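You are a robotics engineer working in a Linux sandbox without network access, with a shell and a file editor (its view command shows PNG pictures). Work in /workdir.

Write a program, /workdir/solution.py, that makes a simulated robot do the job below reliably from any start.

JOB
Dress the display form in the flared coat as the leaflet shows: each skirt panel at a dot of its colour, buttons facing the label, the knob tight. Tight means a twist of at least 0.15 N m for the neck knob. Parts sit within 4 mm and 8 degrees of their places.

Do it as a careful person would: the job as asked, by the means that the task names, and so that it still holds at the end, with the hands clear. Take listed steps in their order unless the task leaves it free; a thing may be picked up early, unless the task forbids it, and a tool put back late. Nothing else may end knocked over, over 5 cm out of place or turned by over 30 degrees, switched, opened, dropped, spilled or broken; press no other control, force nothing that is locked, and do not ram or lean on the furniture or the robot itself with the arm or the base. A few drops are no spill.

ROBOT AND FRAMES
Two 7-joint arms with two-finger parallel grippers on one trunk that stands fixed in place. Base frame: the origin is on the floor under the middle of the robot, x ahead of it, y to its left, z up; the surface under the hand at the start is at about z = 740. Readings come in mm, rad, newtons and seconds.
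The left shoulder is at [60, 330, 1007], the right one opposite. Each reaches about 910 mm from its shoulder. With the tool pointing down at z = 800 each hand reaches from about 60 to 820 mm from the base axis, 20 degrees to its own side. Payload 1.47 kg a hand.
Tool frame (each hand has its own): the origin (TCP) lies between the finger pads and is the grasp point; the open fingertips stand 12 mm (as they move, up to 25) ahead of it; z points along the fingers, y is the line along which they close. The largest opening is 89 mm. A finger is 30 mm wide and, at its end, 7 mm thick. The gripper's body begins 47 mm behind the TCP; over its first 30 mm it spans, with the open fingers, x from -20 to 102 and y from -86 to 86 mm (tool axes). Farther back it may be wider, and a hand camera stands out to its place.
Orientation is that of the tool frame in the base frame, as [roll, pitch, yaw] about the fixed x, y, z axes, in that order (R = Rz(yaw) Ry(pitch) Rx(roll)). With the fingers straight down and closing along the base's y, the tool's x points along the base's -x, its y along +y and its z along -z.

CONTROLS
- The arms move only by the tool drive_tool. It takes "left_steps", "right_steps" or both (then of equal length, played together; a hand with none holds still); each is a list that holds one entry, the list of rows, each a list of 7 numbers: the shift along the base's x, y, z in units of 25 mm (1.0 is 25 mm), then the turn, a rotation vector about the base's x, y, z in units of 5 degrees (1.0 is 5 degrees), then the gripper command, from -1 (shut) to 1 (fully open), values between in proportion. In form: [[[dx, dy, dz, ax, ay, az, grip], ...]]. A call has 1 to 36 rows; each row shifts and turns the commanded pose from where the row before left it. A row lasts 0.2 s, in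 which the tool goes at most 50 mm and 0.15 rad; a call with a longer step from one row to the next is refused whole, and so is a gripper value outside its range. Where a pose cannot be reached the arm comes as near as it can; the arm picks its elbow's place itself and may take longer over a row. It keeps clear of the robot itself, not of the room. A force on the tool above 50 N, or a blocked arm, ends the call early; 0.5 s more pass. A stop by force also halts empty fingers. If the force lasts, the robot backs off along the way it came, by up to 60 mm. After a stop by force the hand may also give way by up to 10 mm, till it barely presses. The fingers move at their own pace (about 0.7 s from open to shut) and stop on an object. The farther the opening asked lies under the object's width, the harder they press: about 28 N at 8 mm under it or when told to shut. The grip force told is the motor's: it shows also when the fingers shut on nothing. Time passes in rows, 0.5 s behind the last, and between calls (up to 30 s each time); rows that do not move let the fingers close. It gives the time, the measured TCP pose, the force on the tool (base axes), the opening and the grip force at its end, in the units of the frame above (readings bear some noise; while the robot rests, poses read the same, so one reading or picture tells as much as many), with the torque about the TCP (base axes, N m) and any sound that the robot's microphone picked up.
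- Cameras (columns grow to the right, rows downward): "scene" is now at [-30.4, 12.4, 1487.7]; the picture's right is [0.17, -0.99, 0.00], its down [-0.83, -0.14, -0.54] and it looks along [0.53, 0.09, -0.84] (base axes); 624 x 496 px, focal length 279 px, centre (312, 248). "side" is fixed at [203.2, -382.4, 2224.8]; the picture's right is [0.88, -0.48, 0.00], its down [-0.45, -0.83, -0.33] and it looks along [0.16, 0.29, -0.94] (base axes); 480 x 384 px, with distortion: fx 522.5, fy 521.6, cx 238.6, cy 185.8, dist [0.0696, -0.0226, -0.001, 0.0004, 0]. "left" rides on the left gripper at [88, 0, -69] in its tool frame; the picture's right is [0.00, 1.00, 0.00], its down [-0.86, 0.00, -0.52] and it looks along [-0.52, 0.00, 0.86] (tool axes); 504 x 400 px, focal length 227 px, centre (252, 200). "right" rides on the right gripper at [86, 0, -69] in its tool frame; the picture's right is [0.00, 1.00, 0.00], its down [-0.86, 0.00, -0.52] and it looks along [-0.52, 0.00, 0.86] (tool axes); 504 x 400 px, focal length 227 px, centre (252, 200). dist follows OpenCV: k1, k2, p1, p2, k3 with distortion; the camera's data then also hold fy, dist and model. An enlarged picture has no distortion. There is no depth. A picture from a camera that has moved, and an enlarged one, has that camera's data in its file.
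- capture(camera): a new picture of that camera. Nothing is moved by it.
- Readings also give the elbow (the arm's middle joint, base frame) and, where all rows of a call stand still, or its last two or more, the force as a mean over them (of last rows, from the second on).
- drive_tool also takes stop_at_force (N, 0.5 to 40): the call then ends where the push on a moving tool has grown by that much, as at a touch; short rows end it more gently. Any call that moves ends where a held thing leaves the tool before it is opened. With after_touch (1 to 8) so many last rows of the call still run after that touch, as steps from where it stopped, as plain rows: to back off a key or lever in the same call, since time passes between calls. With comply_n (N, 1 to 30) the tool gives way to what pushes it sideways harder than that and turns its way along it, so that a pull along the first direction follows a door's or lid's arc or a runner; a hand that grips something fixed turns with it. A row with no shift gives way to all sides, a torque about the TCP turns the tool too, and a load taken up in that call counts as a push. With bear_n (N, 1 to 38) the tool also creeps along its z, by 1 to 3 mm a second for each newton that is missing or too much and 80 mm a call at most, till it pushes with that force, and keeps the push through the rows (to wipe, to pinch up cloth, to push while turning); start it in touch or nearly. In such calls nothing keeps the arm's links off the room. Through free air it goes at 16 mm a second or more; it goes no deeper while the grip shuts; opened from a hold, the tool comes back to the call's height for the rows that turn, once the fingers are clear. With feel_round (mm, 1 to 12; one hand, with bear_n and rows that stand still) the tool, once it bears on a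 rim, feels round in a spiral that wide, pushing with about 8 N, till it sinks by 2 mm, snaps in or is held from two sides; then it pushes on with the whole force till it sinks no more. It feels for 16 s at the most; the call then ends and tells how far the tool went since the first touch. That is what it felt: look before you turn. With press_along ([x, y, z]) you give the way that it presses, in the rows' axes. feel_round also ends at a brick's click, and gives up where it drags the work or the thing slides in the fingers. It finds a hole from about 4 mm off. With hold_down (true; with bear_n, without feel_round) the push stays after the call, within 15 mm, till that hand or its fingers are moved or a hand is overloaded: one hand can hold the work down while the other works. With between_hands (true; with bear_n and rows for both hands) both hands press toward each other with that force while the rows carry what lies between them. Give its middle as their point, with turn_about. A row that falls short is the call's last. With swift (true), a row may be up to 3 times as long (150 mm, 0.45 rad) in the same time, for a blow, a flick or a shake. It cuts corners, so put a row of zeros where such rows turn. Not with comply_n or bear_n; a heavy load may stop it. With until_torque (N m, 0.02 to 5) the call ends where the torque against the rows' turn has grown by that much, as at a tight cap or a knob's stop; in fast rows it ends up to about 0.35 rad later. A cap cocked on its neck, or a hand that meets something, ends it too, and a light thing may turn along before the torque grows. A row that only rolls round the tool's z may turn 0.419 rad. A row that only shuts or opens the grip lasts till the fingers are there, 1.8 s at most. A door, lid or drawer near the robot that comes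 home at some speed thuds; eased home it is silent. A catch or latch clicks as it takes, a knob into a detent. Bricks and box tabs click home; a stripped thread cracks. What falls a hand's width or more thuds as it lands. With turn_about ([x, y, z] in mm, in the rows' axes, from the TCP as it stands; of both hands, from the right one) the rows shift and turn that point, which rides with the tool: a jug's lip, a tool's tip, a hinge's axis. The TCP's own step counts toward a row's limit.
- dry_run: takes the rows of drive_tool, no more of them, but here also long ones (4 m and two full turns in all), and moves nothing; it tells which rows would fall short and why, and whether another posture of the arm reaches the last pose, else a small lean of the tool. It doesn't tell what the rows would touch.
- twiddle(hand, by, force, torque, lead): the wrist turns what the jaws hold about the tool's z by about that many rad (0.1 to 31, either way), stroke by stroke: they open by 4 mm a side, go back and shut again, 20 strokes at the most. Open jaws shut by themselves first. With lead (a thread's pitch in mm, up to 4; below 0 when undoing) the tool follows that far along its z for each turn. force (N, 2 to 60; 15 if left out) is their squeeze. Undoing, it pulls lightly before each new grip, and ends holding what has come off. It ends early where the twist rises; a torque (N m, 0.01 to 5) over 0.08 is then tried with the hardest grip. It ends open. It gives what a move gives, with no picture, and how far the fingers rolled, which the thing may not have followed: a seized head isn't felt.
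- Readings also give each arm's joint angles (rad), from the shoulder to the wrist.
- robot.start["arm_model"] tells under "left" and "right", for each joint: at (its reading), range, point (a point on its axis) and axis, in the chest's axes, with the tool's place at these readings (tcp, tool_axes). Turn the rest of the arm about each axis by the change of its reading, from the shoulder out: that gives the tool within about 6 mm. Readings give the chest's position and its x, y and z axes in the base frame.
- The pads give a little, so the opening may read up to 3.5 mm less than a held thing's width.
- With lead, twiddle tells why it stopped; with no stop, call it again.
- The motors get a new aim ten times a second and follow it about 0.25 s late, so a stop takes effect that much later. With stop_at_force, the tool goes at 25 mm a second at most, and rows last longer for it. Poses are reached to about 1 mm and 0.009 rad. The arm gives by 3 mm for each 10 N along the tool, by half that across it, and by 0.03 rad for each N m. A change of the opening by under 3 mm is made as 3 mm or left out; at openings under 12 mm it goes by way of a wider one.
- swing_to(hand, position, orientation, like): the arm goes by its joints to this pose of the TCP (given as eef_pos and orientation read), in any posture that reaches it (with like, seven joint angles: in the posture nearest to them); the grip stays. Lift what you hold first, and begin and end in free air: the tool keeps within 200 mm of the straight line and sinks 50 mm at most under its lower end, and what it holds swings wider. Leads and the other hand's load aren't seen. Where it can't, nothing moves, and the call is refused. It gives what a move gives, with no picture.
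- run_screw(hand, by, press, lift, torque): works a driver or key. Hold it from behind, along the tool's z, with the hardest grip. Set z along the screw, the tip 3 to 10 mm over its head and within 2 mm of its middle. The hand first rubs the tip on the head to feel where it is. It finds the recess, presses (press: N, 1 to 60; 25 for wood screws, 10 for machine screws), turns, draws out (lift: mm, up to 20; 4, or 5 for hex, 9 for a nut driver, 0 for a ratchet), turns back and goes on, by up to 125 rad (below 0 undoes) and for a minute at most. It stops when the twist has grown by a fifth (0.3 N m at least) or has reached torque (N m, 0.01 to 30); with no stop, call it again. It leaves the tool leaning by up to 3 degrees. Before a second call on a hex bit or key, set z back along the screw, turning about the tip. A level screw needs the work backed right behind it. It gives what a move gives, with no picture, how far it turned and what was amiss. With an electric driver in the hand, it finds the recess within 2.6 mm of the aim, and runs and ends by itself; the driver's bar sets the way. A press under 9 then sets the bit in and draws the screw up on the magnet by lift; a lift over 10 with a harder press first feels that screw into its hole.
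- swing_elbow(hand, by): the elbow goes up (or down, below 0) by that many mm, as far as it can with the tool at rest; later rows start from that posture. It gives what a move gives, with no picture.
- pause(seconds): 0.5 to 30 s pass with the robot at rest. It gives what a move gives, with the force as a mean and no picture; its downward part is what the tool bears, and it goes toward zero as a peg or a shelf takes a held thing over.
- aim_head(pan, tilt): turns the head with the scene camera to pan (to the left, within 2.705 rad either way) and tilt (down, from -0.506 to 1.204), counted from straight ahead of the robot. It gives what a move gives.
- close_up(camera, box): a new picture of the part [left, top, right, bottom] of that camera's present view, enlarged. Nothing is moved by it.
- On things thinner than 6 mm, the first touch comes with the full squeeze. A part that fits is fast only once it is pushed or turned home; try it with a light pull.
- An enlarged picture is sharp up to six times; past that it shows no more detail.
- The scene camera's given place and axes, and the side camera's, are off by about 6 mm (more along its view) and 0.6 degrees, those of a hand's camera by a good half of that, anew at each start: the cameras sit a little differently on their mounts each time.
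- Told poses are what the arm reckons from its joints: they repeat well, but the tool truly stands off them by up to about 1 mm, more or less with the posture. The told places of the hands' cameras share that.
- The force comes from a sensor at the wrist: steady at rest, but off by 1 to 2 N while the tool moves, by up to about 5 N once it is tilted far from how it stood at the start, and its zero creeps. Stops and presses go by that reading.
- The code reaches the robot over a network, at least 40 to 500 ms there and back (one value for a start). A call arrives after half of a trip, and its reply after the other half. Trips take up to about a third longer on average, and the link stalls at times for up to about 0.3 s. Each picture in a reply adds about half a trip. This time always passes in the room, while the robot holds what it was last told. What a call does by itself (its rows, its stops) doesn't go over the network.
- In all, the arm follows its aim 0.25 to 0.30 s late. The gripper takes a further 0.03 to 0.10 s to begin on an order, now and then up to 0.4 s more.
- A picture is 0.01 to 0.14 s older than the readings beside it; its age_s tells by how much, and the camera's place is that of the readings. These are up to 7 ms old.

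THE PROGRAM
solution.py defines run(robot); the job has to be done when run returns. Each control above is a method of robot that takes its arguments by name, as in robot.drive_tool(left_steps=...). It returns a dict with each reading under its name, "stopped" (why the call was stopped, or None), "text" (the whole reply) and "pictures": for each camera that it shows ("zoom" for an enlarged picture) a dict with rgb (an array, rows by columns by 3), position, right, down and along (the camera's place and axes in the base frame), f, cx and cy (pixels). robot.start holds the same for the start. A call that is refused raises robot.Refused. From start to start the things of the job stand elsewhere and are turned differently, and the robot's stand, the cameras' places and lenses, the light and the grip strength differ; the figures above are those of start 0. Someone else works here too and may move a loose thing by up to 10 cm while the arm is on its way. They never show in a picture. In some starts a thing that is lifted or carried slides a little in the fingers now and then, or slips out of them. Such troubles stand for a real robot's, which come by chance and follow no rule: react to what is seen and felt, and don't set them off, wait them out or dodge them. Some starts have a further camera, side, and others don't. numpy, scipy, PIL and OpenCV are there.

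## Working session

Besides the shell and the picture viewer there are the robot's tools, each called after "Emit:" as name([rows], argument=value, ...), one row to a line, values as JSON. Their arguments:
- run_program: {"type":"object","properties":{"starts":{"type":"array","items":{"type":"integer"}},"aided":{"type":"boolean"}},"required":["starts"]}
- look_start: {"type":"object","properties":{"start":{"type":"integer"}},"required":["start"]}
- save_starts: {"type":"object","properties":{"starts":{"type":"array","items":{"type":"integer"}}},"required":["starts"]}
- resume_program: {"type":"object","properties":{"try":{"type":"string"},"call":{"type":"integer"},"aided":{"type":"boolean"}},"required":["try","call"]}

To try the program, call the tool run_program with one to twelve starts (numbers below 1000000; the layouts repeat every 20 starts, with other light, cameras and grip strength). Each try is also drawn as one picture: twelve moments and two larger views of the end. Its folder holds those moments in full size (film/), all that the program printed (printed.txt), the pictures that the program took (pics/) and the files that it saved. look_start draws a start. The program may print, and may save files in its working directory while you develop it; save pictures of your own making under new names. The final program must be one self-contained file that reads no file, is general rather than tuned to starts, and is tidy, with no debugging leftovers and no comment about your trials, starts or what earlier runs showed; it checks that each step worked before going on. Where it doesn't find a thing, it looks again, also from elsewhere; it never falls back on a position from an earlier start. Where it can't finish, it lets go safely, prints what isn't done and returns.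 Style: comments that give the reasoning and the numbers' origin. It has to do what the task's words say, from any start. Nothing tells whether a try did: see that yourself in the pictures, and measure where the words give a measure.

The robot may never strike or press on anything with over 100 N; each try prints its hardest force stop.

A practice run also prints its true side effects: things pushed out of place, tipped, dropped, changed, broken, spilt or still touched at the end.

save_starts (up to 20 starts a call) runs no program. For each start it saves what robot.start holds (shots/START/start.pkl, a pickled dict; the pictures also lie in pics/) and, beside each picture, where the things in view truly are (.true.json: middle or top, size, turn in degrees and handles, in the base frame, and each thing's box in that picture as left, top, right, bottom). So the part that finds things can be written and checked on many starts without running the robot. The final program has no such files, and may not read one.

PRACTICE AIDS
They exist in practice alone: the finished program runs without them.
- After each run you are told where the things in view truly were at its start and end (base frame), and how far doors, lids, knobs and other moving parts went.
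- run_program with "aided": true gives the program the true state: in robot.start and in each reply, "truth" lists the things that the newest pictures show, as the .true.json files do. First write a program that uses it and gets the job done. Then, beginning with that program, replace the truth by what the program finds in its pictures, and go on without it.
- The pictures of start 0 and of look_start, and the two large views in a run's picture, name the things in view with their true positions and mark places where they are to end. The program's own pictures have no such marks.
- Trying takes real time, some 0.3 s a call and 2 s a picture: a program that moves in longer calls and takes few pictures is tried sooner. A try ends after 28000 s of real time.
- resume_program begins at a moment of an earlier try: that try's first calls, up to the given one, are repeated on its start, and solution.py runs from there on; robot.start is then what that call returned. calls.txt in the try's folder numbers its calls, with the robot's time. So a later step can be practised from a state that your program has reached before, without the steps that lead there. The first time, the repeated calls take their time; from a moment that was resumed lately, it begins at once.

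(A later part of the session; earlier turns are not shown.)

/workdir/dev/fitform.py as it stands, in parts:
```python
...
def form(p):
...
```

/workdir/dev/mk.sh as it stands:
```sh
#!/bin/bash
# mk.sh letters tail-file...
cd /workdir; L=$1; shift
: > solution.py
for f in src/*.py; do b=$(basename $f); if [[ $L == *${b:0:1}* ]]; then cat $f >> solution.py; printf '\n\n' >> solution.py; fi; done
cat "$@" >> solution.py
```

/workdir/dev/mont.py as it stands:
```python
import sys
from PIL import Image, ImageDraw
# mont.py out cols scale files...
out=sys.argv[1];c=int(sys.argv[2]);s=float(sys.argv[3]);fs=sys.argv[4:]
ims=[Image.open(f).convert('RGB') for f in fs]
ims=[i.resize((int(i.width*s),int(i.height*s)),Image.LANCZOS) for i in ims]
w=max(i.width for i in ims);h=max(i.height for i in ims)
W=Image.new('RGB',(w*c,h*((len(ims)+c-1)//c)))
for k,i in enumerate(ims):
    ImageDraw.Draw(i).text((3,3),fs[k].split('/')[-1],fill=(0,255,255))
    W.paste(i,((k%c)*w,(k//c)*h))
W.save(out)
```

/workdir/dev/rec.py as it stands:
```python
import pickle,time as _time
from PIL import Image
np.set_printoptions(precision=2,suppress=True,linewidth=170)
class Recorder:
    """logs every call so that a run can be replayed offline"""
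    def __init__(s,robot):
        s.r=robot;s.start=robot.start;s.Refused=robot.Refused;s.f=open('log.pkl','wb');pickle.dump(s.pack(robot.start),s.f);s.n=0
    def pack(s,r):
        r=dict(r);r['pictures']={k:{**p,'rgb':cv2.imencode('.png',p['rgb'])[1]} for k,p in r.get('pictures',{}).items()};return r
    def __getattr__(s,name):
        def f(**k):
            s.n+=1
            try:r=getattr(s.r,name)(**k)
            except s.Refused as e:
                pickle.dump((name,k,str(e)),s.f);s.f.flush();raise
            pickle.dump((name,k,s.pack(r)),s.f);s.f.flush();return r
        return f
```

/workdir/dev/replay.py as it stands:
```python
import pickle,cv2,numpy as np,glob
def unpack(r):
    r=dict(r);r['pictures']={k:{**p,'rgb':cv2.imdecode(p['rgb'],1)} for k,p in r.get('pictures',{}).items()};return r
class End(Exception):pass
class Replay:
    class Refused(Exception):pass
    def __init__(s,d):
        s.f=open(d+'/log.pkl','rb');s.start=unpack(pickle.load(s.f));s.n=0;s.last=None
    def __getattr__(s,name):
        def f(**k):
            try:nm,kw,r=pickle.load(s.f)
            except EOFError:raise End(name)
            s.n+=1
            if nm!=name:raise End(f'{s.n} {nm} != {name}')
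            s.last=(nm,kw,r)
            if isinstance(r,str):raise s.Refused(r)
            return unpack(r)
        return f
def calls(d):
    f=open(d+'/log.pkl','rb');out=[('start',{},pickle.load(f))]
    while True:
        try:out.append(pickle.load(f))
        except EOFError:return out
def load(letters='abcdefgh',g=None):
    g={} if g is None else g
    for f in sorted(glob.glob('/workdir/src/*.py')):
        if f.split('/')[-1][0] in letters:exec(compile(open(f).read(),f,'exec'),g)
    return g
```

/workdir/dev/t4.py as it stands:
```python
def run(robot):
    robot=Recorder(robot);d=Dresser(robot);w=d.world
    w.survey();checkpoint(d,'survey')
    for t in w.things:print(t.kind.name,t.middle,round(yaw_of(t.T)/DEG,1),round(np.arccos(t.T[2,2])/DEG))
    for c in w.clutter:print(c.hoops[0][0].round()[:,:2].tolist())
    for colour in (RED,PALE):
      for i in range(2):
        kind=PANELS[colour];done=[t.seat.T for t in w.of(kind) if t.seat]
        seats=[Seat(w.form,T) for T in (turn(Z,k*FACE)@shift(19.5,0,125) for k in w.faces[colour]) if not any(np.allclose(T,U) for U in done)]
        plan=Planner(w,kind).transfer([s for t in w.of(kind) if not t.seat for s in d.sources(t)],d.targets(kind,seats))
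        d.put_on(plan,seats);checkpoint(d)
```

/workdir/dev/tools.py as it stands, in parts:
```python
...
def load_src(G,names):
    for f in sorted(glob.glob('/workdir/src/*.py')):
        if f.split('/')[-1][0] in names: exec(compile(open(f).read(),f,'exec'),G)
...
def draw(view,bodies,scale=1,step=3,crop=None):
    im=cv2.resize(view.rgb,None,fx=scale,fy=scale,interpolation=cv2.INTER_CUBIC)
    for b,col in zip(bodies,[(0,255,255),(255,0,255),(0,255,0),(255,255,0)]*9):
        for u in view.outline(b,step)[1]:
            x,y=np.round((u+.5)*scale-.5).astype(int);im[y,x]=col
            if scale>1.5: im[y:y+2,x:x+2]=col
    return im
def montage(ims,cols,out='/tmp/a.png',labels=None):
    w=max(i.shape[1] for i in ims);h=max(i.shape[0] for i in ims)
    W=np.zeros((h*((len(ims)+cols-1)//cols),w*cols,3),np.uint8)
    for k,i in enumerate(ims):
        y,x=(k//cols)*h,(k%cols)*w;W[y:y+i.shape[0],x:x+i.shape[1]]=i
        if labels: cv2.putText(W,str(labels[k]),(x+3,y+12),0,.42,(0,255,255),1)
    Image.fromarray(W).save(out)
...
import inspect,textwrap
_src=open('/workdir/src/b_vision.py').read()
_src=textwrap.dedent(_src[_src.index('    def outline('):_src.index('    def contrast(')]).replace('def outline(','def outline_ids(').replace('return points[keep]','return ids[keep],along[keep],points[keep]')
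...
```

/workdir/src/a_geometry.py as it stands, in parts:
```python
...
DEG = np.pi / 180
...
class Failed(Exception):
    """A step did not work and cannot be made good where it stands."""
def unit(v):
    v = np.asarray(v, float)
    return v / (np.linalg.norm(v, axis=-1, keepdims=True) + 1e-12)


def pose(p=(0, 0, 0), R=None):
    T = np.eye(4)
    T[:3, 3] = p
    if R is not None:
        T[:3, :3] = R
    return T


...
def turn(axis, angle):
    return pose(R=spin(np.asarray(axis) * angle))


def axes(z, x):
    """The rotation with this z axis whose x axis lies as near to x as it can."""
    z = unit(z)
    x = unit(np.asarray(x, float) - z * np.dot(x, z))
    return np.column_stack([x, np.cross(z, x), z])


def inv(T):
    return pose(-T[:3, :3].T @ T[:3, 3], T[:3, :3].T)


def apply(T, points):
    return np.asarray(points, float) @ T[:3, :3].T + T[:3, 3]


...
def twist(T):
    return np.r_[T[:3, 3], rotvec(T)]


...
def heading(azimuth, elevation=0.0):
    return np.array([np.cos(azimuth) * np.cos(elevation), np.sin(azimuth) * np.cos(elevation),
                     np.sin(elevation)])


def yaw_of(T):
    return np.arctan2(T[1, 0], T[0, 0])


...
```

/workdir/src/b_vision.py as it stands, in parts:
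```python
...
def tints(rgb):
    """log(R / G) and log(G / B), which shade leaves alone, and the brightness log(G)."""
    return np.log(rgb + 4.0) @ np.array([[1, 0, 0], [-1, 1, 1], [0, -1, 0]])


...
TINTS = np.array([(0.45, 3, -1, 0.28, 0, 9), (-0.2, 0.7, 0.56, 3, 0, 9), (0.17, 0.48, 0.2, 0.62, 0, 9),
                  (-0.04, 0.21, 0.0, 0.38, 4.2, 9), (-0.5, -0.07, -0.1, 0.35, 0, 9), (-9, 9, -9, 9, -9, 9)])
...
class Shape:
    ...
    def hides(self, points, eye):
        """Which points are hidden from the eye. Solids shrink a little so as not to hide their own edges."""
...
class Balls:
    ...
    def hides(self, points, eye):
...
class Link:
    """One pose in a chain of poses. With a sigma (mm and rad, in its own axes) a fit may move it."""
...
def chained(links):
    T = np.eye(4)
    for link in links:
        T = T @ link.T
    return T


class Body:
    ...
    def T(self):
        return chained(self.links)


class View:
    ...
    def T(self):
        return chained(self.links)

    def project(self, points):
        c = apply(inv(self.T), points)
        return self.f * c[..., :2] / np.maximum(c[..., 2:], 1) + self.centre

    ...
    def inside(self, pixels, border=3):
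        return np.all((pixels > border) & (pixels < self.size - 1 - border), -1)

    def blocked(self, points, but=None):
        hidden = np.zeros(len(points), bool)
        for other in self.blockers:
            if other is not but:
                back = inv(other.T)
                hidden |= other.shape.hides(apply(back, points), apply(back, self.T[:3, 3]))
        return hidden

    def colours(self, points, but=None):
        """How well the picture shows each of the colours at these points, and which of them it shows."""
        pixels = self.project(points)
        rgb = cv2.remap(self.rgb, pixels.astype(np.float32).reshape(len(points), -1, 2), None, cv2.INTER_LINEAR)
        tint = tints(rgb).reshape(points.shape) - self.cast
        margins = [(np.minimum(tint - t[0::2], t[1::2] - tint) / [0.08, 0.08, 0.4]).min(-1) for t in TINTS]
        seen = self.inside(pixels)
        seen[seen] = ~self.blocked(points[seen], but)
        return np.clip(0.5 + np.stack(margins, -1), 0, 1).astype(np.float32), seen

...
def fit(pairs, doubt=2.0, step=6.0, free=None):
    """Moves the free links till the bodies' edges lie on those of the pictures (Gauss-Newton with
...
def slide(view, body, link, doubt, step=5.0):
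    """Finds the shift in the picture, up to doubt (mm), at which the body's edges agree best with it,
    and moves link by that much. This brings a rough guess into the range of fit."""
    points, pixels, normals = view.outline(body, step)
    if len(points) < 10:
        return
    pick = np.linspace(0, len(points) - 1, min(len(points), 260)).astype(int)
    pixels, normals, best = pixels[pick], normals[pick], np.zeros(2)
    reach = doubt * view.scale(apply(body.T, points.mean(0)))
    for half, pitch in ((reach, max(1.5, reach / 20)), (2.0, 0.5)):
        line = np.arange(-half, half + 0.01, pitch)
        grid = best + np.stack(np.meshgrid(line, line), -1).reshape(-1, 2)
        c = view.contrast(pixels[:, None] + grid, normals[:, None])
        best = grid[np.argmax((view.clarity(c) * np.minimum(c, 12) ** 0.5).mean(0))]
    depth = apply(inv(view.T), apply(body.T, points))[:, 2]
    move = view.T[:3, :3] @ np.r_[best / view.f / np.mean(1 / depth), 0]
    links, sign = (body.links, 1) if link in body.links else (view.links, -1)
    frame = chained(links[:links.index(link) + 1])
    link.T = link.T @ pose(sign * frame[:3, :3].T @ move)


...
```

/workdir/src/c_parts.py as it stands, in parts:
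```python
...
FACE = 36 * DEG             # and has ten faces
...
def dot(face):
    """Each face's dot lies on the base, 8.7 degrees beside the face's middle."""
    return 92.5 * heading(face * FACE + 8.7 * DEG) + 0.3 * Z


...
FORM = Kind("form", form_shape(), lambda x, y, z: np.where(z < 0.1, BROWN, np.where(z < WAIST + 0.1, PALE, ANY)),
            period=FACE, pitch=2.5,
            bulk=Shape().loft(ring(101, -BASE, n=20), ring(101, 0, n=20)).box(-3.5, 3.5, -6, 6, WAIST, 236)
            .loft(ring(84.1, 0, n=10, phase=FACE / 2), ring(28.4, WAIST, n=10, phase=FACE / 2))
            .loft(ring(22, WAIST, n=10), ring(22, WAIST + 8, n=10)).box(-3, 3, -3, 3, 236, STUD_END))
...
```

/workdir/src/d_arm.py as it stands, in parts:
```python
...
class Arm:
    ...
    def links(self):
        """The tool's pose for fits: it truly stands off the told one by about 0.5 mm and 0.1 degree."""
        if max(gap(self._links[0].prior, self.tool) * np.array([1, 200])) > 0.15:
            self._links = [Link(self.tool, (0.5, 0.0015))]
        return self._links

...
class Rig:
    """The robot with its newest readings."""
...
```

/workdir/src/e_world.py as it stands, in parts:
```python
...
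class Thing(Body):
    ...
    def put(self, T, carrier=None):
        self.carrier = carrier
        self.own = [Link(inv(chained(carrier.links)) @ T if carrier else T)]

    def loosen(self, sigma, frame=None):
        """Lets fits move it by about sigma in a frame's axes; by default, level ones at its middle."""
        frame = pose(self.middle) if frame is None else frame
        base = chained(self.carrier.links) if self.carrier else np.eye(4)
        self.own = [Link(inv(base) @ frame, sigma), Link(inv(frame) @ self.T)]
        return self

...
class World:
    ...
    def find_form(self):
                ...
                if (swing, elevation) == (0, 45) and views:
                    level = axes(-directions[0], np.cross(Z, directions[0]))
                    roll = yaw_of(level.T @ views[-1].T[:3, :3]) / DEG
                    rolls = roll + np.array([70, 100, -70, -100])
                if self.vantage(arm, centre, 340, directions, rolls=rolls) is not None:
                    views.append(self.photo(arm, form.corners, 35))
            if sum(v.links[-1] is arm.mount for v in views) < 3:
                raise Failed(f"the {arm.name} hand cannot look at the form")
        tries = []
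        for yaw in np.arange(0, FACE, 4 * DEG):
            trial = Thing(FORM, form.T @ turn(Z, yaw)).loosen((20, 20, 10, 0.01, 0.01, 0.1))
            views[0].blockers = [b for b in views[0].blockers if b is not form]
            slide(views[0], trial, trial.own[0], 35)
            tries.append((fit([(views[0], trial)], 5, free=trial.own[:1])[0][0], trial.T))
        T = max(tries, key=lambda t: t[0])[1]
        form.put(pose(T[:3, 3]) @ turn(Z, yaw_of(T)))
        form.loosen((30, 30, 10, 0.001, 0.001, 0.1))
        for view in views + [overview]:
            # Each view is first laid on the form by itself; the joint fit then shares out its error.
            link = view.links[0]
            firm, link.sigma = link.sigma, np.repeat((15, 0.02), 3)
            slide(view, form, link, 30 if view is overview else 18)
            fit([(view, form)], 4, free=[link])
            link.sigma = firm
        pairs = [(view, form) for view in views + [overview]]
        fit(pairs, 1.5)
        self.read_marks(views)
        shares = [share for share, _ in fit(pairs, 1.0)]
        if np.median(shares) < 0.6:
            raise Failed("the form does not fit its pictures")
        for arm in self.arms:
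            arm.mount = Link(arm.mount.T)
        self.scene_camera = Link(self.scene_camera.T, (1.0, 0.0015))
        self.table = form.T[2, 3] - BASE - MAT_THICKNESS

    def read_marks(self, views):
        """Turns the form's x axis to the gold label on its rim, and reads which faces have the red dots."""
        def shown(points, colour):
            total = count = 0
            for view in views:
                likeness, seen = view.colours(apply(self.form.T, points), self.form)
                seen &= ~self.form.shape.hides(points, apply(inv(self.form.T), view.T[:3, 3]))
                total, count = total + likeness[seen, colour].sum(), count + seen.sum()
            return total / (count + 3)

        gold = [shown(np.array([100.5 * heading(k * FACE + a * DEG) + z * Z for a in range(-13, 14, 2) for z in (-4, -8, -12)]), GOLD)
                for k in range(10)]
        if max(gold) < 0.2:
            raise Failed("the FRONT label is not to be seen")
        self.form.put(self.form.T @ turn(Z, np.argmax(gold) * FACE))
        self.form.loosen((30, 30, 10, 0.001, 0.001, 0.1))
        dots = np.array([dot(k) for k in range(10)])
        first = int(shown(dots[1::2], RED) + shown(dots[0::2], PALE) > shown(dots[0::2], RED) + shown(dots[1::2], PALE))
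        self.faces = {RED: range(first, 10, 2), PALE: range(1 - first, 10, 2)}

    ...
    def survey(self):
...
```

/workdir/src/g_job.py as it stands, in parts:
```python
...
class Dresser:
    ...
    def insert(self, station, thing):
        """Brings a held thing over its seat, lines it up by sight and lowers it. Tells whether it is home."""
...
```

```bash
cd /workdir && cat > /tmp/r.py <<'E'
import sys
sys.path.insert(0,'/workdir/dev')
from replay import *
exec(open('/workdir/dev/tools.py').read());load_src(globals(),'e')
r=Replay('/workdir/runs/'+sys.argv[1]);w=World(Rig(r))
views=[]
op=w.photo
def photo(*a,**k):
    v=op(*a,**k);views.append(v);v.n=r.n;return v
w.photo=photo
try:w.survey()
except (End,Failed) as e:print('end',e)
print(w.casts,w.form.T)
montage([draw(v,w.things,1,4) for v in views[1:10]],4)
for v in views[2:10]:
    P=apply(w.form.T,np.array([100.5*heading(k*FACE)-8*Z for k in range(10)]));k=P[:,0].argmin();u=v.project(P[k]+[0,0,5]).astype(int)
    if v.inside(u):print(v.rgb[u[1],u[0]],tints(v.rgb[u[1],u[0]])-v.cast)
E
python /tmp/r.py 009_start0
```

```text
end the FRONT label is not to be seen
{'scene': array([0.039, 0.033, 0.104]), 'left': array([ 0.03 ,  0.007, -0.019]), 'right': array([ 0.002, -0.026,  0.185])} [[  1.     -0.001   0.001 507.954]
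 [  0.001   1.     -0.    109.359]
 [ -0.001   0.      1.    764.625]
 [  0.      0.      0.      1.   ]]
[93 75 40] [0.175 0.578 4.389]
[53 53 43] [-0.03   0.186  4.062]
[57 50 37] [0.092 0.269 4.008]
[79 68 44] [0.112 0.399 4.296]
[98 79 41] [0.204 0.638 4.234]
[59 49 37] [0.17  0.283 3.786]
[66 61 50] [0.072 0.211 3.99 ]
[72 63 41] [0.124 0.424 4.02 ]
```

View /tmp/a.png

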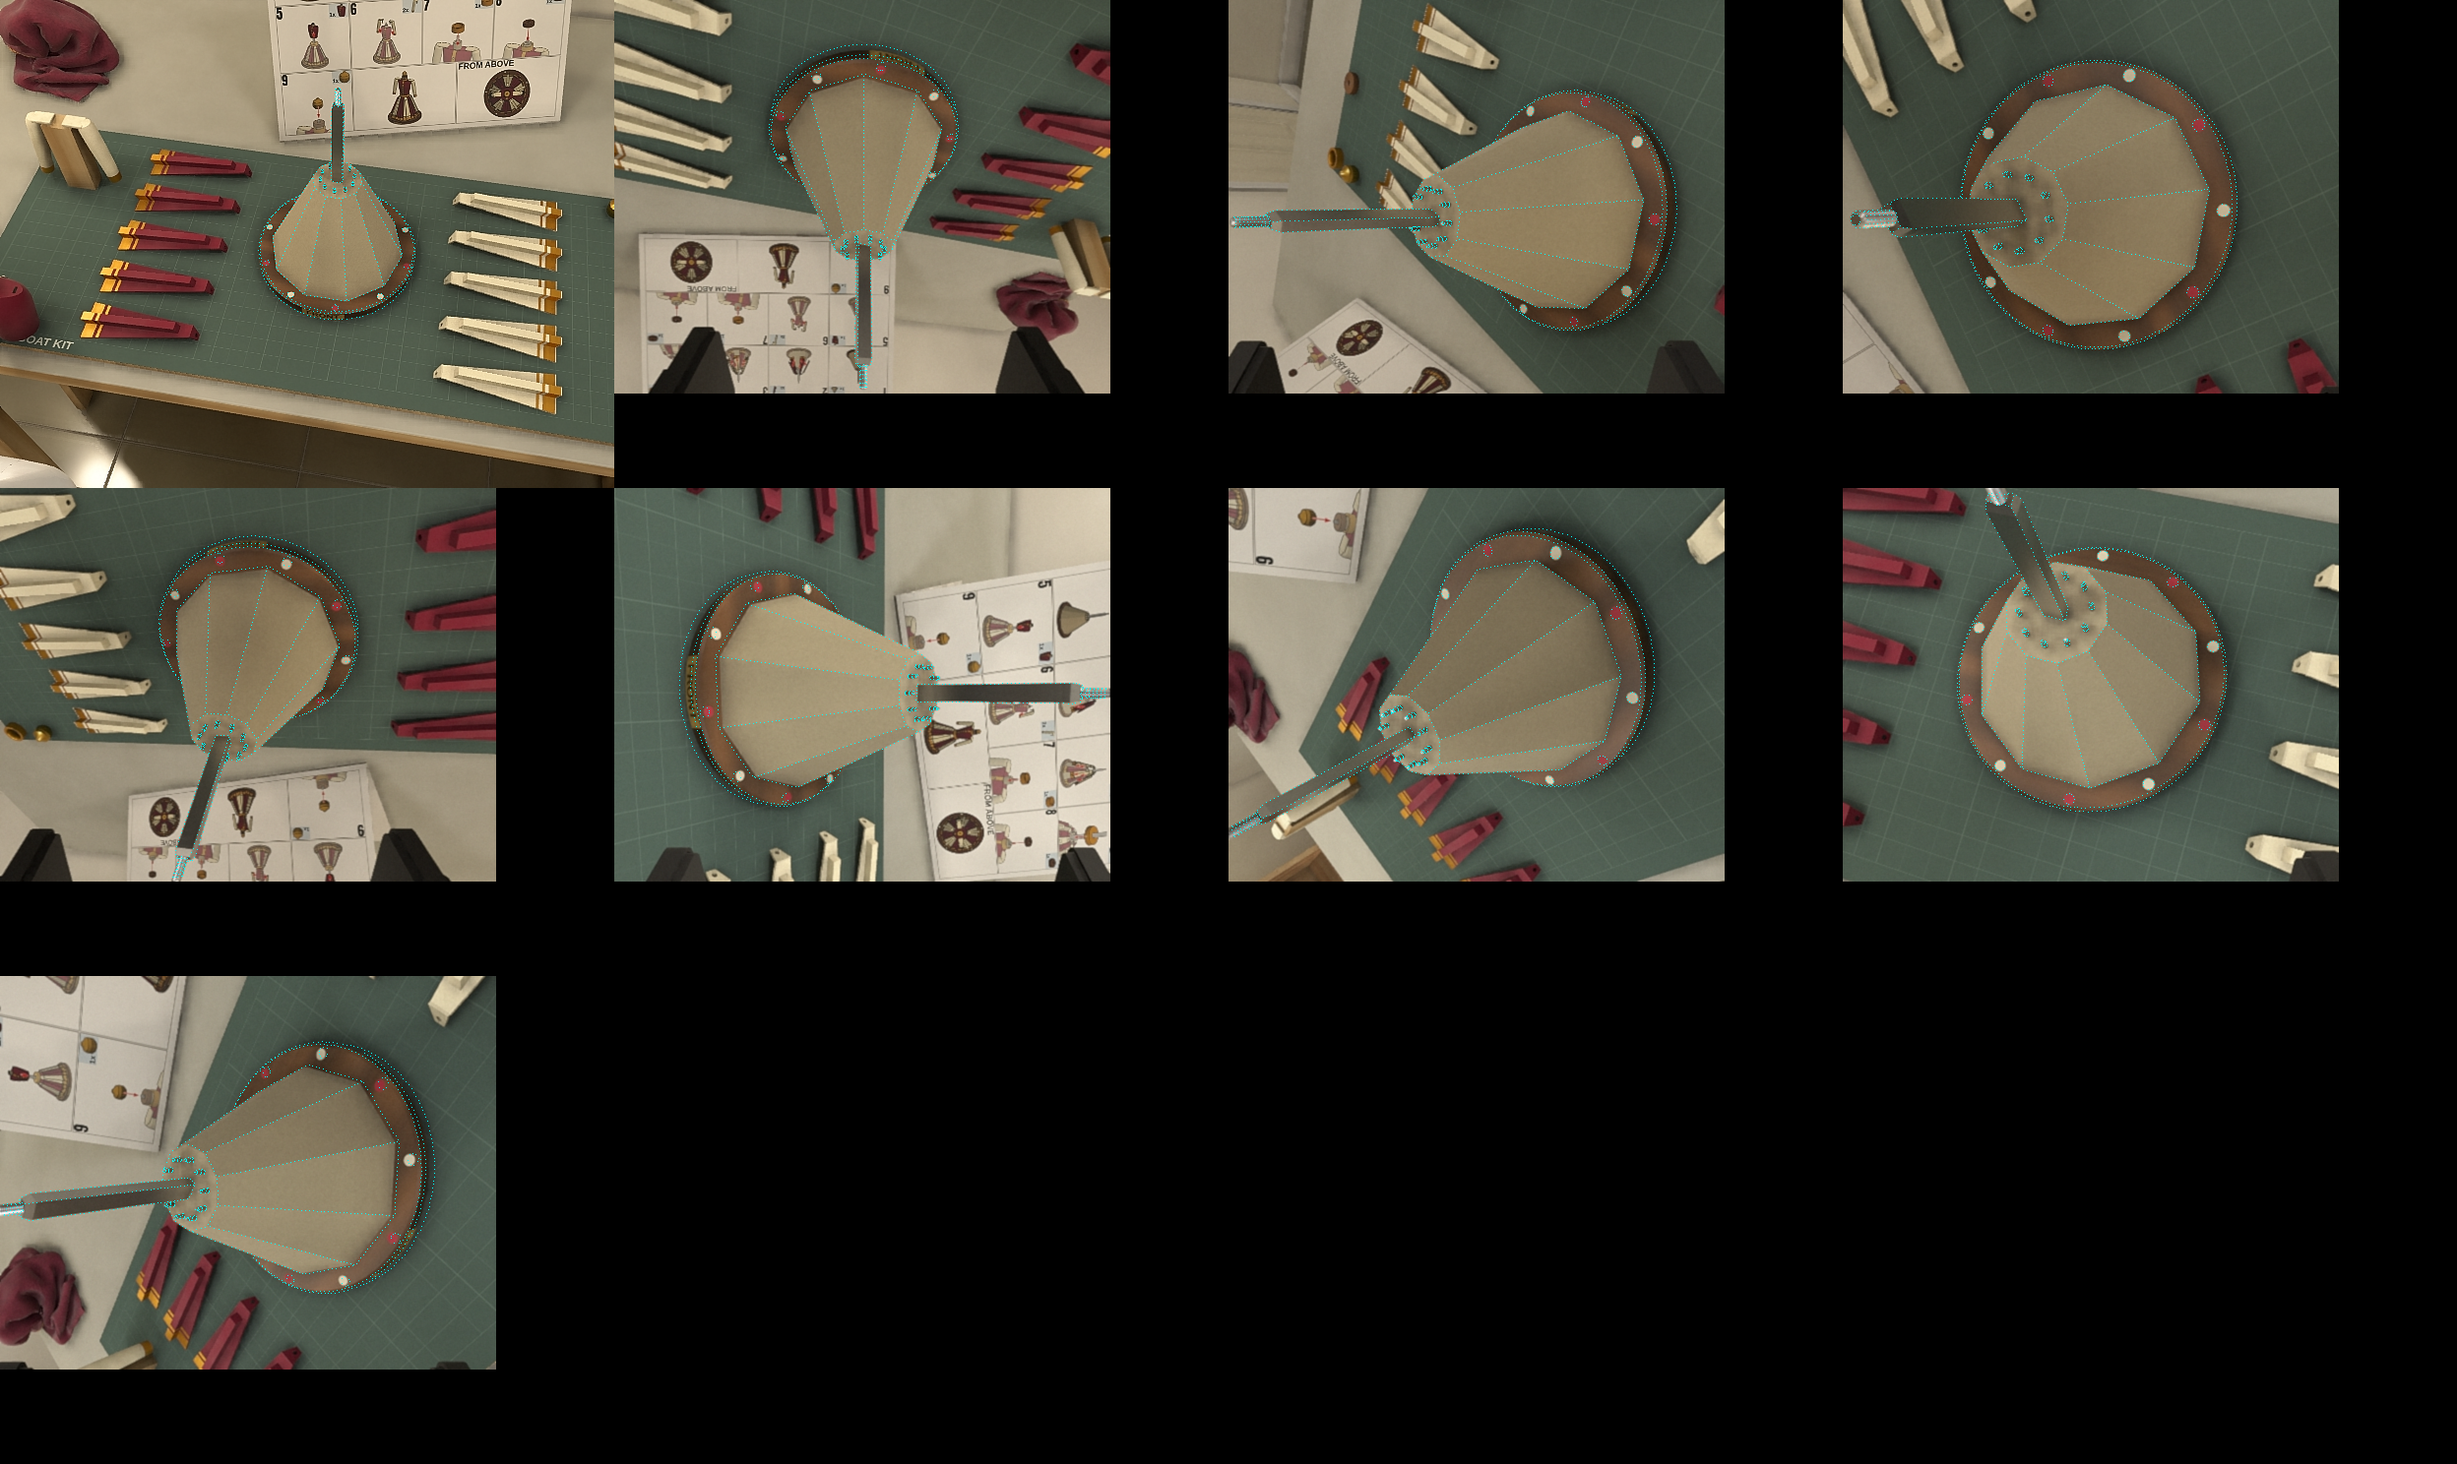

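```bash
cd /workdir && python - <<'E'
p='/workdir/src/b_vision.py';s=open(p).read()
s=s.replace('''    def colours(self, points, but=None):
        """How well the picture shows each of the colours at these points, and which of them it shows."""
        pixels = self.project(points)
        rgb = cv2.remap(self.rgb, pixels.astype(np.float32).reshape(len(points), -1, 2), None, cv2.INTER_LINEAR)
        tint = tints(rgb).reshape(points.shape) - self.cast
        margins = [(np.minimum(tint - t[0::2], t[1::2] - tint) / [0.08, 0.08, 0.4]).min(-1) for t in TINTS]
        seen = self.inside(pixels)
        seen[seen] = ~self.blocked(points[seen], but)
''','''    def sample(self, points, but=None):
        """The tints at these points, and which of the points the picture shows."""
        pixels = self.project(points)
        rgb = cv2.remap(self.rgb, pixels.astype(np.float32).reshape(len(points), -1, 2), None, cv2.INTER_LINEAR)
        seen = self.inside(pixels)
        seen[seen] = ~self.blocked(points[seen], but)
        return tints(rgb).reshape(points.shape) - self.cast, seen

    def surface(self, body, points):
        """The same for points on a body, given in its axes."""
        tint, seen = self.sample(apply(body.T, points), body)
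        return tint, seen & ~body.shape.hides(points, apply(inv(body.T), self.T[:3, 3]))

    def colours(self, points, but=None):
        """How well the picture shows each of the colours at these points, and which of them it shows."""
        tint, seen = self.sample(points, but)
        margins = [(np.minimum(tint - t[0::2], t[1::2] - tint) / [0.08, 0.08, 0.4]).min(-1) for t in TINTS]
''')
open(p,'w').write(s)
p='/workdir/src/e_world.py';s=open(p).read()
a=s.index("        def shown(points, colour):");b=s.index("        self.faces = ")
s=s[:a]+'''        def shown(points, weights):
            """The mean of a mix of tints over the pictures that show these points."""
            values = np.concatenate([tint[seen] @ weights for tint, seen in (v.surface(self.form, points) for v in views)])
            return values.mean() if len(values) >= len(points) else np.nan

        # The label is yellower and lighter than the dark wood of the rim.
        rim = np.array([100.5 * heading(a * DEG) + z * Z for a in range(-13, 14, 2) for z in (-5, -8, -11)])
        gold = np.array([shown(apply(turn(Z, k * FACE), rim), (0, 1, 0.5)) for k in range(10)])
        print(gold-np.nanmedian(gold))
        if np.nanmax(gold) < np.nanmedian(gold) + 0.2:
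            raise Failed("the FRONT label is not to be seen")
        self.form.put(self.form.T @ turn(Z, np.nanargmax(gold) * FACE))
        self.form.loosen((30, 30, 10, 0.001, 0.001, 0.1))
        dots = np.array([dot(k) for k in range(10)])
        first = int(shown(dots[1::2], (1, 0, 0)) > shown(dots[0::2], (1, 0, 0)))
'''+s[b:]
open(p,'w').write(s)
E
sed -i 's/^montage.*//; s/^for v in views\[2:10\]:/for v in []:/' /tmp/r.py; python /tmp/r.py 009_start0;  python /tmp/r.py 008_start14
```

```text
[   nan    nan  0.041  0.051  0.032  0.13  -0.032 -0.09  -0.099 -0.07 ]
end the FRONT label is not to be seen
{'scene': array([0.039, 0.033, 0.104]), 'left': array([ 0.03 ,  0.007, -0.019]), 'right': array([ 0.002, -0.026,  0.185])} [[  1.     -0.001   0.001 507.954]
 [  0.001   1.     -0.    109.359]
 [ -0.001   0.      1.    764.625]
 [  0.      0.      0.      1.   ]]
[   nan    nan  0.052  0.06   0.     0.273 -0.042 -0.049 -0.031    nan]
end 35 swing_to != close_up
{'scene': array([-0.049, -0.052,  0.104]), 'left': array([-0.031, -0.055,  0.165]), 'right': array([-0.041, -0.042,  0.072])} [[ -1.      0.     -0.002 560.676]
 [ -0.     -1.     -0.      9.902]
 [ -0.002  -0.      1.    765.311]
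 [  0.      0.      0.      1.   ]]
```

```bash
cd /workdir && cat >> /tmp/r.py <<'E'
T=w.form.T
if T[0,0]>0:T=T@turn(Z,np.pi)
a=np.radians(np.linspace(-60,60,420));z=np.linspace(4,-20,48)
G=np.stack([100.3*np.cos(a)[None]+0*z[:,None],100.3*np.sin(a)[None]+0*z[:,None],z[:,None]+0*a[None]],-1)
ims=[np.uint8(255*(cv2.remap(v.rgb,v.project(apply(T,G)).astype(np.float32),None,1)/255.)**.6) for v in views[1:10]]
montage(ims,1,sys.argv[2])
E
python /tmp/r.py 009_start0 /tmp/b0.png >/dev/null;  python /tmp/r.py 008_start14 /tmp/b1.png >/dev/null; python dev/mont.py /tmp/a.png 2 1.5 /tmp/b0.png /tmp/b1.png
```

```text
(no output)
```

View /tmp/a.png

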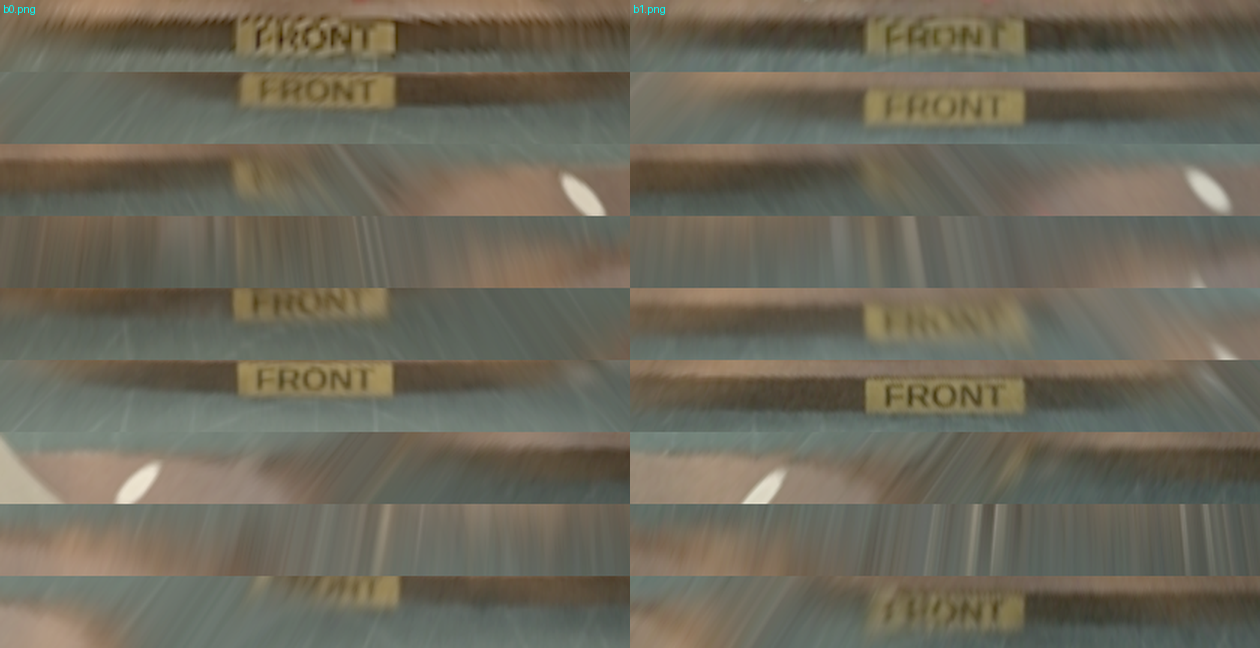

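```bash
cd /workdir && cat >> /tmp/r.py <<'E'
ims=[]
for v in (views[2],views[6]):
    v.rgb=np.uint8(255*(v.rgb/255.)**.7);ims.append(draw(v,[w.form],1.6,5))
montage(ims,2)
for v in views[1:10]:print([twist(inv(k.prior)@k.T)*[1,1,1,1e3,1e3,1e3] for k in v.links],fit([(v,w.form)],.5,free=[Link(np.eye(4),(1,1))]))
E
python /tmp/r.py 009_start0 /tmp/b0.png | tail -9
```

```text
[array([-4.93 , -7.329,  6.95 ,  8.007,  1.672, -6.449])] [(0.8805970149253731, 469)]
[array([-0.606, -0.136,  1.097,  0.267, -1.818,  0.552]), array([-2.569,  3.574, -1.205, -5.577,  0.203, -2.301])] [(0.6643717728055077, 581)]
[array([ 0.767, -0.023, -1.356, -0.557,  1.431, -1.771]), array([-2.569,  3.574, -1.205, -5.577,  0.203, -2.301])] [(0.7289972899728997, 738)]
[array([ 0.4  ,  1.072, -1.387, -0.936,  1.9  , -0.393]), array([-2.569,  3.574, -1.205, -5.577,  0.203, -2.301])] [(0.75, 816)]
[array([-0.599, -0.954,  1.601,  1.247, -1.711,  1.485]), array([-2.569,  3.574, -1.205, -5.577,  0.203, -2.301])] [(0.6434494195688225, 603)]
[array([-0.106, -0.508,  1.749,  0.336,  0.577,  0.299]), array([ 1.197, -0.315, -6.789,  4.591, -0.804, -1.497])] [(0.6961077844311377, 668)]
[array([ 0.199,  0.54 , -1.623, -1.904,  2.006, -1.177]), array([ 1.197, -0.315, -6.789,  4.591, -0.804, -1.497])] [(0.8457583547557841, 778)]
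[array([ 0.155, -0.393, -1.972,  1.066, -1.037,  0.31 ]), array([ 1.197, -0.315, -6.789,  4.591, -0.804, -1.497])] [(0.8181818181818182, 759)]
[array([-0.189,  0.379,  1.758,  0.58 , -1.302,  0.543]), array([ 1.197, -0.315, -6.789,  4.591, -0.804, -1.497])] [(0.7341430499325237, 741)]
```

View /tmp/a.png

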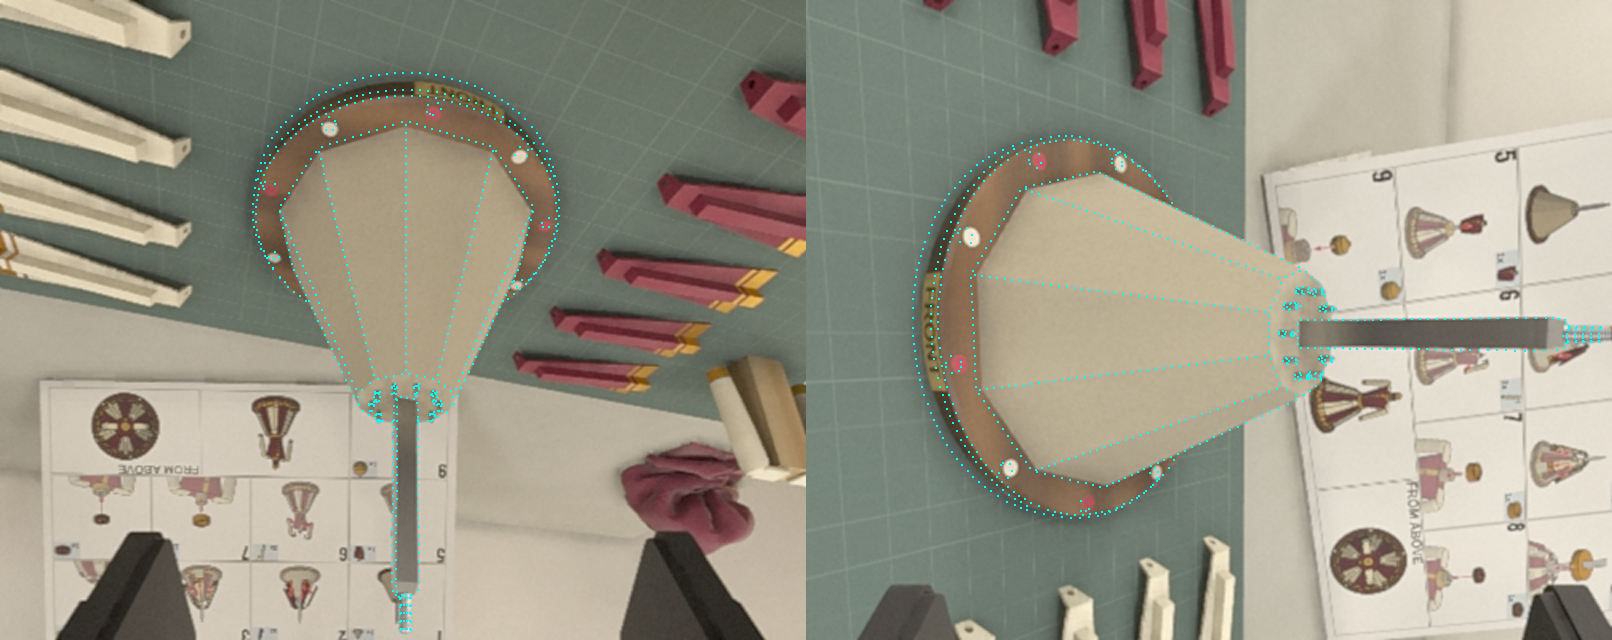

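```bash
cd /workdir && cat > /tmp/r2.py <<'E'
import sys
sys.path.insert(0,'/workdir/dev')
from replay import *
exec(open('/workdir/dev/tools.py').read());load_src(globals(),'e')
r=Replay('/workdir/runs/'+sys.argv[1]);w=World(Rig(r))
_fit=fit
def fit(pairs,*a,**k):
    rep=_fit(pairs,*a,**k)
    if r.n>20 and pairs[0][1].kind is FORM:print(a,np.round([x[0] for x in rep],2),pairs[0][1].T[:3,3],round(yaw_of(pairs[0][1].T)/DEG,1),twist(inv(pairs[0][0].links[0].prior)@pairs[0][0].links[0].T)*[1,1,1,1e3,1e3,1e3])
    return rep
try:w.survey()
except (End,Failed) as e:print('end',e)
E
python /tmp/r2.py 009_start0
```

```text
(5,) [0.62] [497.942 109.478 761.527] 0.1 [0. 0. 0. 0. 0. 0.]
(5,) [0.61] [497.991 109.488 761.532] 0.1 [0. 0. 0. 0. 0. 0.]
(5,) [0.61] [498.099 109.55  761.436] 0.1 [0. 0. 0. 0. 0. 0.]
(5,) [0.45] [497.134 107.972 763.279] 6.2 [0. 0. 0. 0. 0. 0.]
(5,) [0.45] [498.162 109.439 762.666] 17.4 [0. 0. 0. 0. 0. 0.]
(5,) [0.43] [497.451 109.897 762.642] 22.3 [0. 0. 0. 0. 0. 0.]
(5,) [0.47] [497.064 110.525 763.255] 28.2 [0. 0. 0. 0. 0. 0.]
(5,) [0.48] [497.462 109.968 762.207] 32.1 [0. 0. 0. 0. 0. 0.]
(5,) [0.59] [498.542 109.597 761.663] 36.0 [0. 0. 0. 0. 0. 0.]
(4,) [0.61] [497.942 109.478 761.527] 0.1 [  7.783   0.954  -0.151   2.801 -23.752  -1.956]
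(4,) [0.73] [497.942 109.478 761.527] 0.1 [ 7.172  2.954 -2.976  0.546 -5.319 -3.63 ]
(4,) [0.75] [497.942 109.478 761.527] 0.1 [ 2.001  8.589 -3.35   1.51  -4.144 -1.838]
(4,) [0.64] [497.942 109.478 761.527] 0.1 [ 6.62  -4.421 -1.148  2.746 -6.165  2.704]
(4,) [0.63] [497.942 109.478 761.527] 0.1 [  4.172 -14.963  -5.073 -26.518   7.732 -13.593]
(4,) [0.86] [497.942 109.478 761.527] 0.1 [-2.704  9.584 -8.949 -0.396  7.7   -2.893]
(4,) [0.82] [497.942 109.478 761.527] 0.1 [ -5.62   -1.65  -11.031   2.766   4.699  -1.095]
(4,) [0.73] [497.942 109.478 761.527] 0.1 [-0.39  11.394 -8.273  7.775  1.663  0.164]
(4,) [0.88] [497.942 109.478 761.527] 0.1 [-6.96   3.209  4.449  8.643  1.947 -6.752]
(1.5,) [0.65 0.73 0.75 0.65 0.66 0.85 0.82 0.74 0.88] [507.954 109.359 764.625] 0.1 [-0.606 -0.136  1.097  0.267 -1.818  0.552]
[   nan    nan  0.041  0.051  0.032  0.13  -0.032 -0.09  -0.099 -0.07 ]
end the FRONT label is not to be seen
```

```bash
cd /workdir && python - <<'E'
p='/workdir/src/b_vision.py';s=open(p).read()
s=s.replace('''    move = view.T[:3, :3] @ np.r_[best / view.f / np.mean(1 / depth), 0]
    links, sign = (body.links, 1) if link in body.links else (view.links, -1)
    frame = chained(links[:links.index(link) + 1])
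    link.T = link.T @ pose(sign * frame[:3, :3].T @ move)
''','''    displace(view, body, link, view.T[:3, :3] @ np.r_[best / view.f / np.mean(1 / depth), 0])


def displace(view, body, link, move):
    """Shifts the body relative to the view by moving a link of either."""
    links, sign = (body.links, 1) if link in body.links else (view.links, -1)
    frame = chained(links[:links.index(link) + 1])
    link.T = link.T @ pose(sign * frame[:3, :3].T @ move)


def home_in(view, body, link, doubt):
    """Lays a large body on a picture by moving one link. Parallel edges can trap a fit that starts at
    the wrong distance, so it starts at several. Gives the share of the edges that were found."""
    start, ray, tries = link.T, unit(body.T[:3, 3] - view.T[:3, 3]), []
    for depth in np.linspace(-doubt, doubt, 2 * int(doubt / 7) + 1):
        link.T = start
        displace(view, body, link, depth * ray)
        slide(view, body, link, doubt)
        tries.append((fit([(view, body)], 3, free=[link])[0][0], link.T))
    share, link.T = max(tries, key=lambda t: t[0])
    return share
''')
open(p,'w').write(s)
p='/workdir/src/e_world.py';s=open(p).read()
a=s.index("        tries = []\n        for yaw in np.arange(0, FACE");b=s.index("        self.read_marks(views)")
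s=s[:a]+'''        tries, start = [], form.T
        for yaw in np.arange(0, FACE, 6 * DEG):
            form.put(start @ turn(Z, yaw))
            form.loosen((20, 20, 10, 0.005, 0.005, 0.1))
            tries.append((home_in(views[0], form, form.own[0], 30), form.T))
        T = max(tries, key=lambda t: t[0])[1]
        form.put(pose(T[:3, 3]) @ turn(Z, yaw_of(T)))
        form.loosen((30, 30, 10, 0.001, 0.001, 0.1))
        pairs = [(view, form) for view in views + [overview]]
        for doubt in (22, 8):
            # Each view is first laid on the form by itself; the joint fit then shares out its error.
            for view, _ in pairs:
                link = view.links[0]
                firm, link.sigma = link.sigma, np.repeat((15, 0.012), 3)
                home_in(view, form, link, doubt)
                link.sigma = firm
            fit(pairs, 1.5)
'''+s[b:]
open(p,'w').write(s)
E
sed -i 's/if r.n>20 and pairs/if len(pairs)>2 and pairs/' /tmp/r2.py; time python /tmp/r2.py 009_start0;  python /tmp/r2.py 008_start14
```

```text
(1.5,) [0.75 0.73 0.75 0.73 0.77 0.86 0.82 0.83 0.88] [510.29  109.887 764.612] 0.0 [ 0.228  0.031 -0.036  0.675  0.838  0.076]
(1.5,) [0.75 0.73 0.75 0.73 0.77 0.86 0.82 0.83 0.88] [510.295 109.891 764.61 ] 0.0 [ 0.228  0.032 -0.043  0.682  0.843  0.092]
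[   nan    nan  0.047  0.063  0.019  0.276 -0.019 -0.065 -0.097 -0.081]
(1.0,) [0.75 0.74 0.75 0.73 0.78 0.85 0.82 0.83 0.87] [510.413 109.911 764.543] -180.0 [ 0.246  0.069 -0.101  0.811  0.82  -0.011]
end swing_to
(1.5,) [0.69 0.73 0.73 0.69 0.69 0.82 0.81 0.83 0.76] [560.534   9.879 765.284] 0.0 [ 0.108  0.063 -0.409 -0.907  0.454 -1.514]
(1.5,) [0.69 0.72 0.73 0.69 0.69 0.82 0.81 0.83 0.76] [560.534   9.879 765.284] 0.0 [ 0.108  0.063 -0.409 -0.907  0.454 -1.514]
[   nan    nan  0.052  0.06   0.     0.273 -0.042 -0.049 -0.031    nan]
(1.0,) [0.69 0.73 0.72 0.68 0.69 0.82 0.8  0.82 0.77] [560.676   9.902 765.311] -180.0 [ 0.105  0.062 -0.435 -0.6    0.407 -1.635]
end 35 swing_to != close_up
real	0m15.767s
user	0m19.635s
sys	0m0.240s
```

```bash
cd /workdir && sed -i '/print(gold-np/d; s/np.nanmedian(gold) + 0.2:/np.nanmedian(gold) + 0.14:/' src/e_world.py && dev/mk.sh abcdefg dev/rec.py dev/dbg.py dev/t4.py
```

```text
(no output)
```

Emit:
run_program(starts=[0])

```text
start 0: the program crashed; ended at 146 s after 77 calls; force stops 0; side effects: form gore is still touched; picture: runs/010_start0/film.png
truly, at the start (base frame, mm): skirt panel middle [358.0, 323.0, 755.0], turned 180.0 degrees; skirt panel middle [424.0, 323.0, 755.0], turned 180.0 degrees; skirt panel middle [490.0, 323.0, 755.0], turned 180.0 degrees; skirt panel middle [556.0, 323.0, 755.0], turned 180.0 degrees; skirt panel middle [622.0, 323.0, 755.0], turned 180.0 degrees; skirt panel middle [358.0, -103.0, 755.0], turned 0.0 degrees; skirt panel middle [424.0, -103.0, 755.0], turned 0.0 degrees; skirt panel middle [490.0, -103.0, 755.0], turned 0.0 degrees; skirt panel middle [556.0, -103.0, 755.0], turned 0.0 degrees; skirt panel middle [622.0, -103.0, 755.0], turned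 0.0 degrees; coat sleeve middle [570.0, 507.0, 816.0], turned 90.0 degrees; coat sleeve middle [570.0, 443.0, 816.0], turned -90.0 degrees; waist belt middle [320.0, -313.0, 754.0], turned -35.0 degrees; coat bodice middle [337.0, 472.0, 799.0], turned 92.0 degrees; stand collar middle [644.0, -308.0, 755.0], turned -28.0 degrees; neck disc middle [530.0, -305.0, 753.0], turned -5.0 degrees
truly, at the end (base frame, mm): skirt panel middle [358.0, 323.0, 755.0], turned 180.0 degrees; skirt panel middle [424.0, 323.0, 755.0], turned 180.0 degrees; skirt panel middle [344.0, 250.0, 844.0], turned 179.0 degrees; skirt panel middle [458.0, 109.0, 830.0], turned -90.0 degrees; skirt panel middle [622.0, 323.0, 755.0], turned 180.0 degrees; skirt panel middle [358.0, -103.0, 755.0], turned 0.0 degrees; skirt panel middle [424.0, -103.0, 755.0], turned 0.0 degrees; skirt panel middle [490.0, -103.0, 755.0], turned 0.0 degrees; skirt panel middle [556.0, -103.0, 755.0], turned 0.0 degrees; skirt panel middle [622.0, -103.0, 755.0], turned 0.0 degrees; coat sleeve middle [570.0, 507.0, 816.0], turned 90.0 degrees; coat sleeve middle [570.0, 443.0, 816.0], turned -90.0 degrees; waist belt middle [320.0, -313.0, 754.0], turned -35.0 degrees; coat bodice middle [337.0, 472.0, 799.0], turned 92.0 degrees; stand collar middle [644.0, -308.0, 755.0], turned -28.0 degrees; neck disc middle [530.0, -305.0, 753.0], turned -5.0 degrees
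0.83 2 moved [-0.5 -0.  -1.2  0.1 -0.1  0. ]
[53 115s] refit red panel 0.91 1 moved [-0.4  0.  -0.5 -0.1 -0.2  0. ]
[53 115s]   sight [22.  -0.3 30.7 -0.2 -2.9 -0.2] F [ 0.6 -0.7 -0.3] w 10.1
[55 117s] refit red panel 0.86 1 moved [ 0.  -0.   0.   0.1  0.2  0.1]
[55 117s]   sight [-0.1  0.1 12.4 -0.  -2.7 -0.2] F [ 0.5 -0.5 -0.1] w 10.1
[57 120s] refit red panel 0.88 1 moved [ 0.1 -0.1  0.1 -0.1  0.1  0.3]
[57 120s]   sight [-0.2  0.1  1.5 -0.2 -3.   0. ] F [ 0.9 -0.4 -0.1] w 10.1
[60 123s] refit red panel 0.87 1 moved [-1.3  0.3 -2.6  0.5  0.6 -0.3]
[60 123s] INSPECT red panel True [-1.1  0.4 -1.8  0.3 -2.4 -0.1] form [511.1 109.9 764.4] 179.9
[60 123s] checkpoint  149
[68 135s] refit red panel 0.82 2 moved [ 0.1  0.1 -0.1 -0.   0.  -0.1]
[73 144s] take red panel left True cost 0.0 grip [0] w 10.1 F [ 0.1 -0.7 -0.2]
[75 144s] refit red panel 0.82 2 moved [-0.1 -0.2 -0.8  0.  -0.2  0.4]
Traceback (most recent call last):
  File "solution.py", line 935, in swing
    reply = self.rig.call("swing_to", hand=self.name, position=T[:3, 3].tolist(), like=q.tolist(),
  File "solution.py", line 988, in call
    reply = getattr(self.robot, control)(**arguments)
  File "solution.py", line 1737, in f
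    try:r=getattr(s.r,name)(**k)
          ~~~~~~~~~~~~~~~~~^^^^^
Refused: it found no way there; nothing moved

During handling of the above exception, another exception occurred:

Traceback (most recent call last):
  File "solution.py", line 1812, in run
    d.put_on(plan,seats);checkpoint(d)
    ~~~~~~~~^^^^^^^^^^^^
  File "solution.py", line 1718, in put_on
    if self.insert(station, thing):
       ~~~~~~~~~~~^^^^^^^^^^^^^^^^
  File "solution.py", line 1673, in insert
    arm.swing(station.q_out, self.world.obstacles())
    ~~~~~~~~~^^^^^^^^^^^^^^^^^^^^^^^^^^^^^^^^^^^^^^^
  File "solution.py", line 938, in swing
    raise Failed(f"the {self.name} arm's swing was refused: {refusal}")
<run_path>.Failed: the left arm's swing was refused: it found no way there; nothing moved
```

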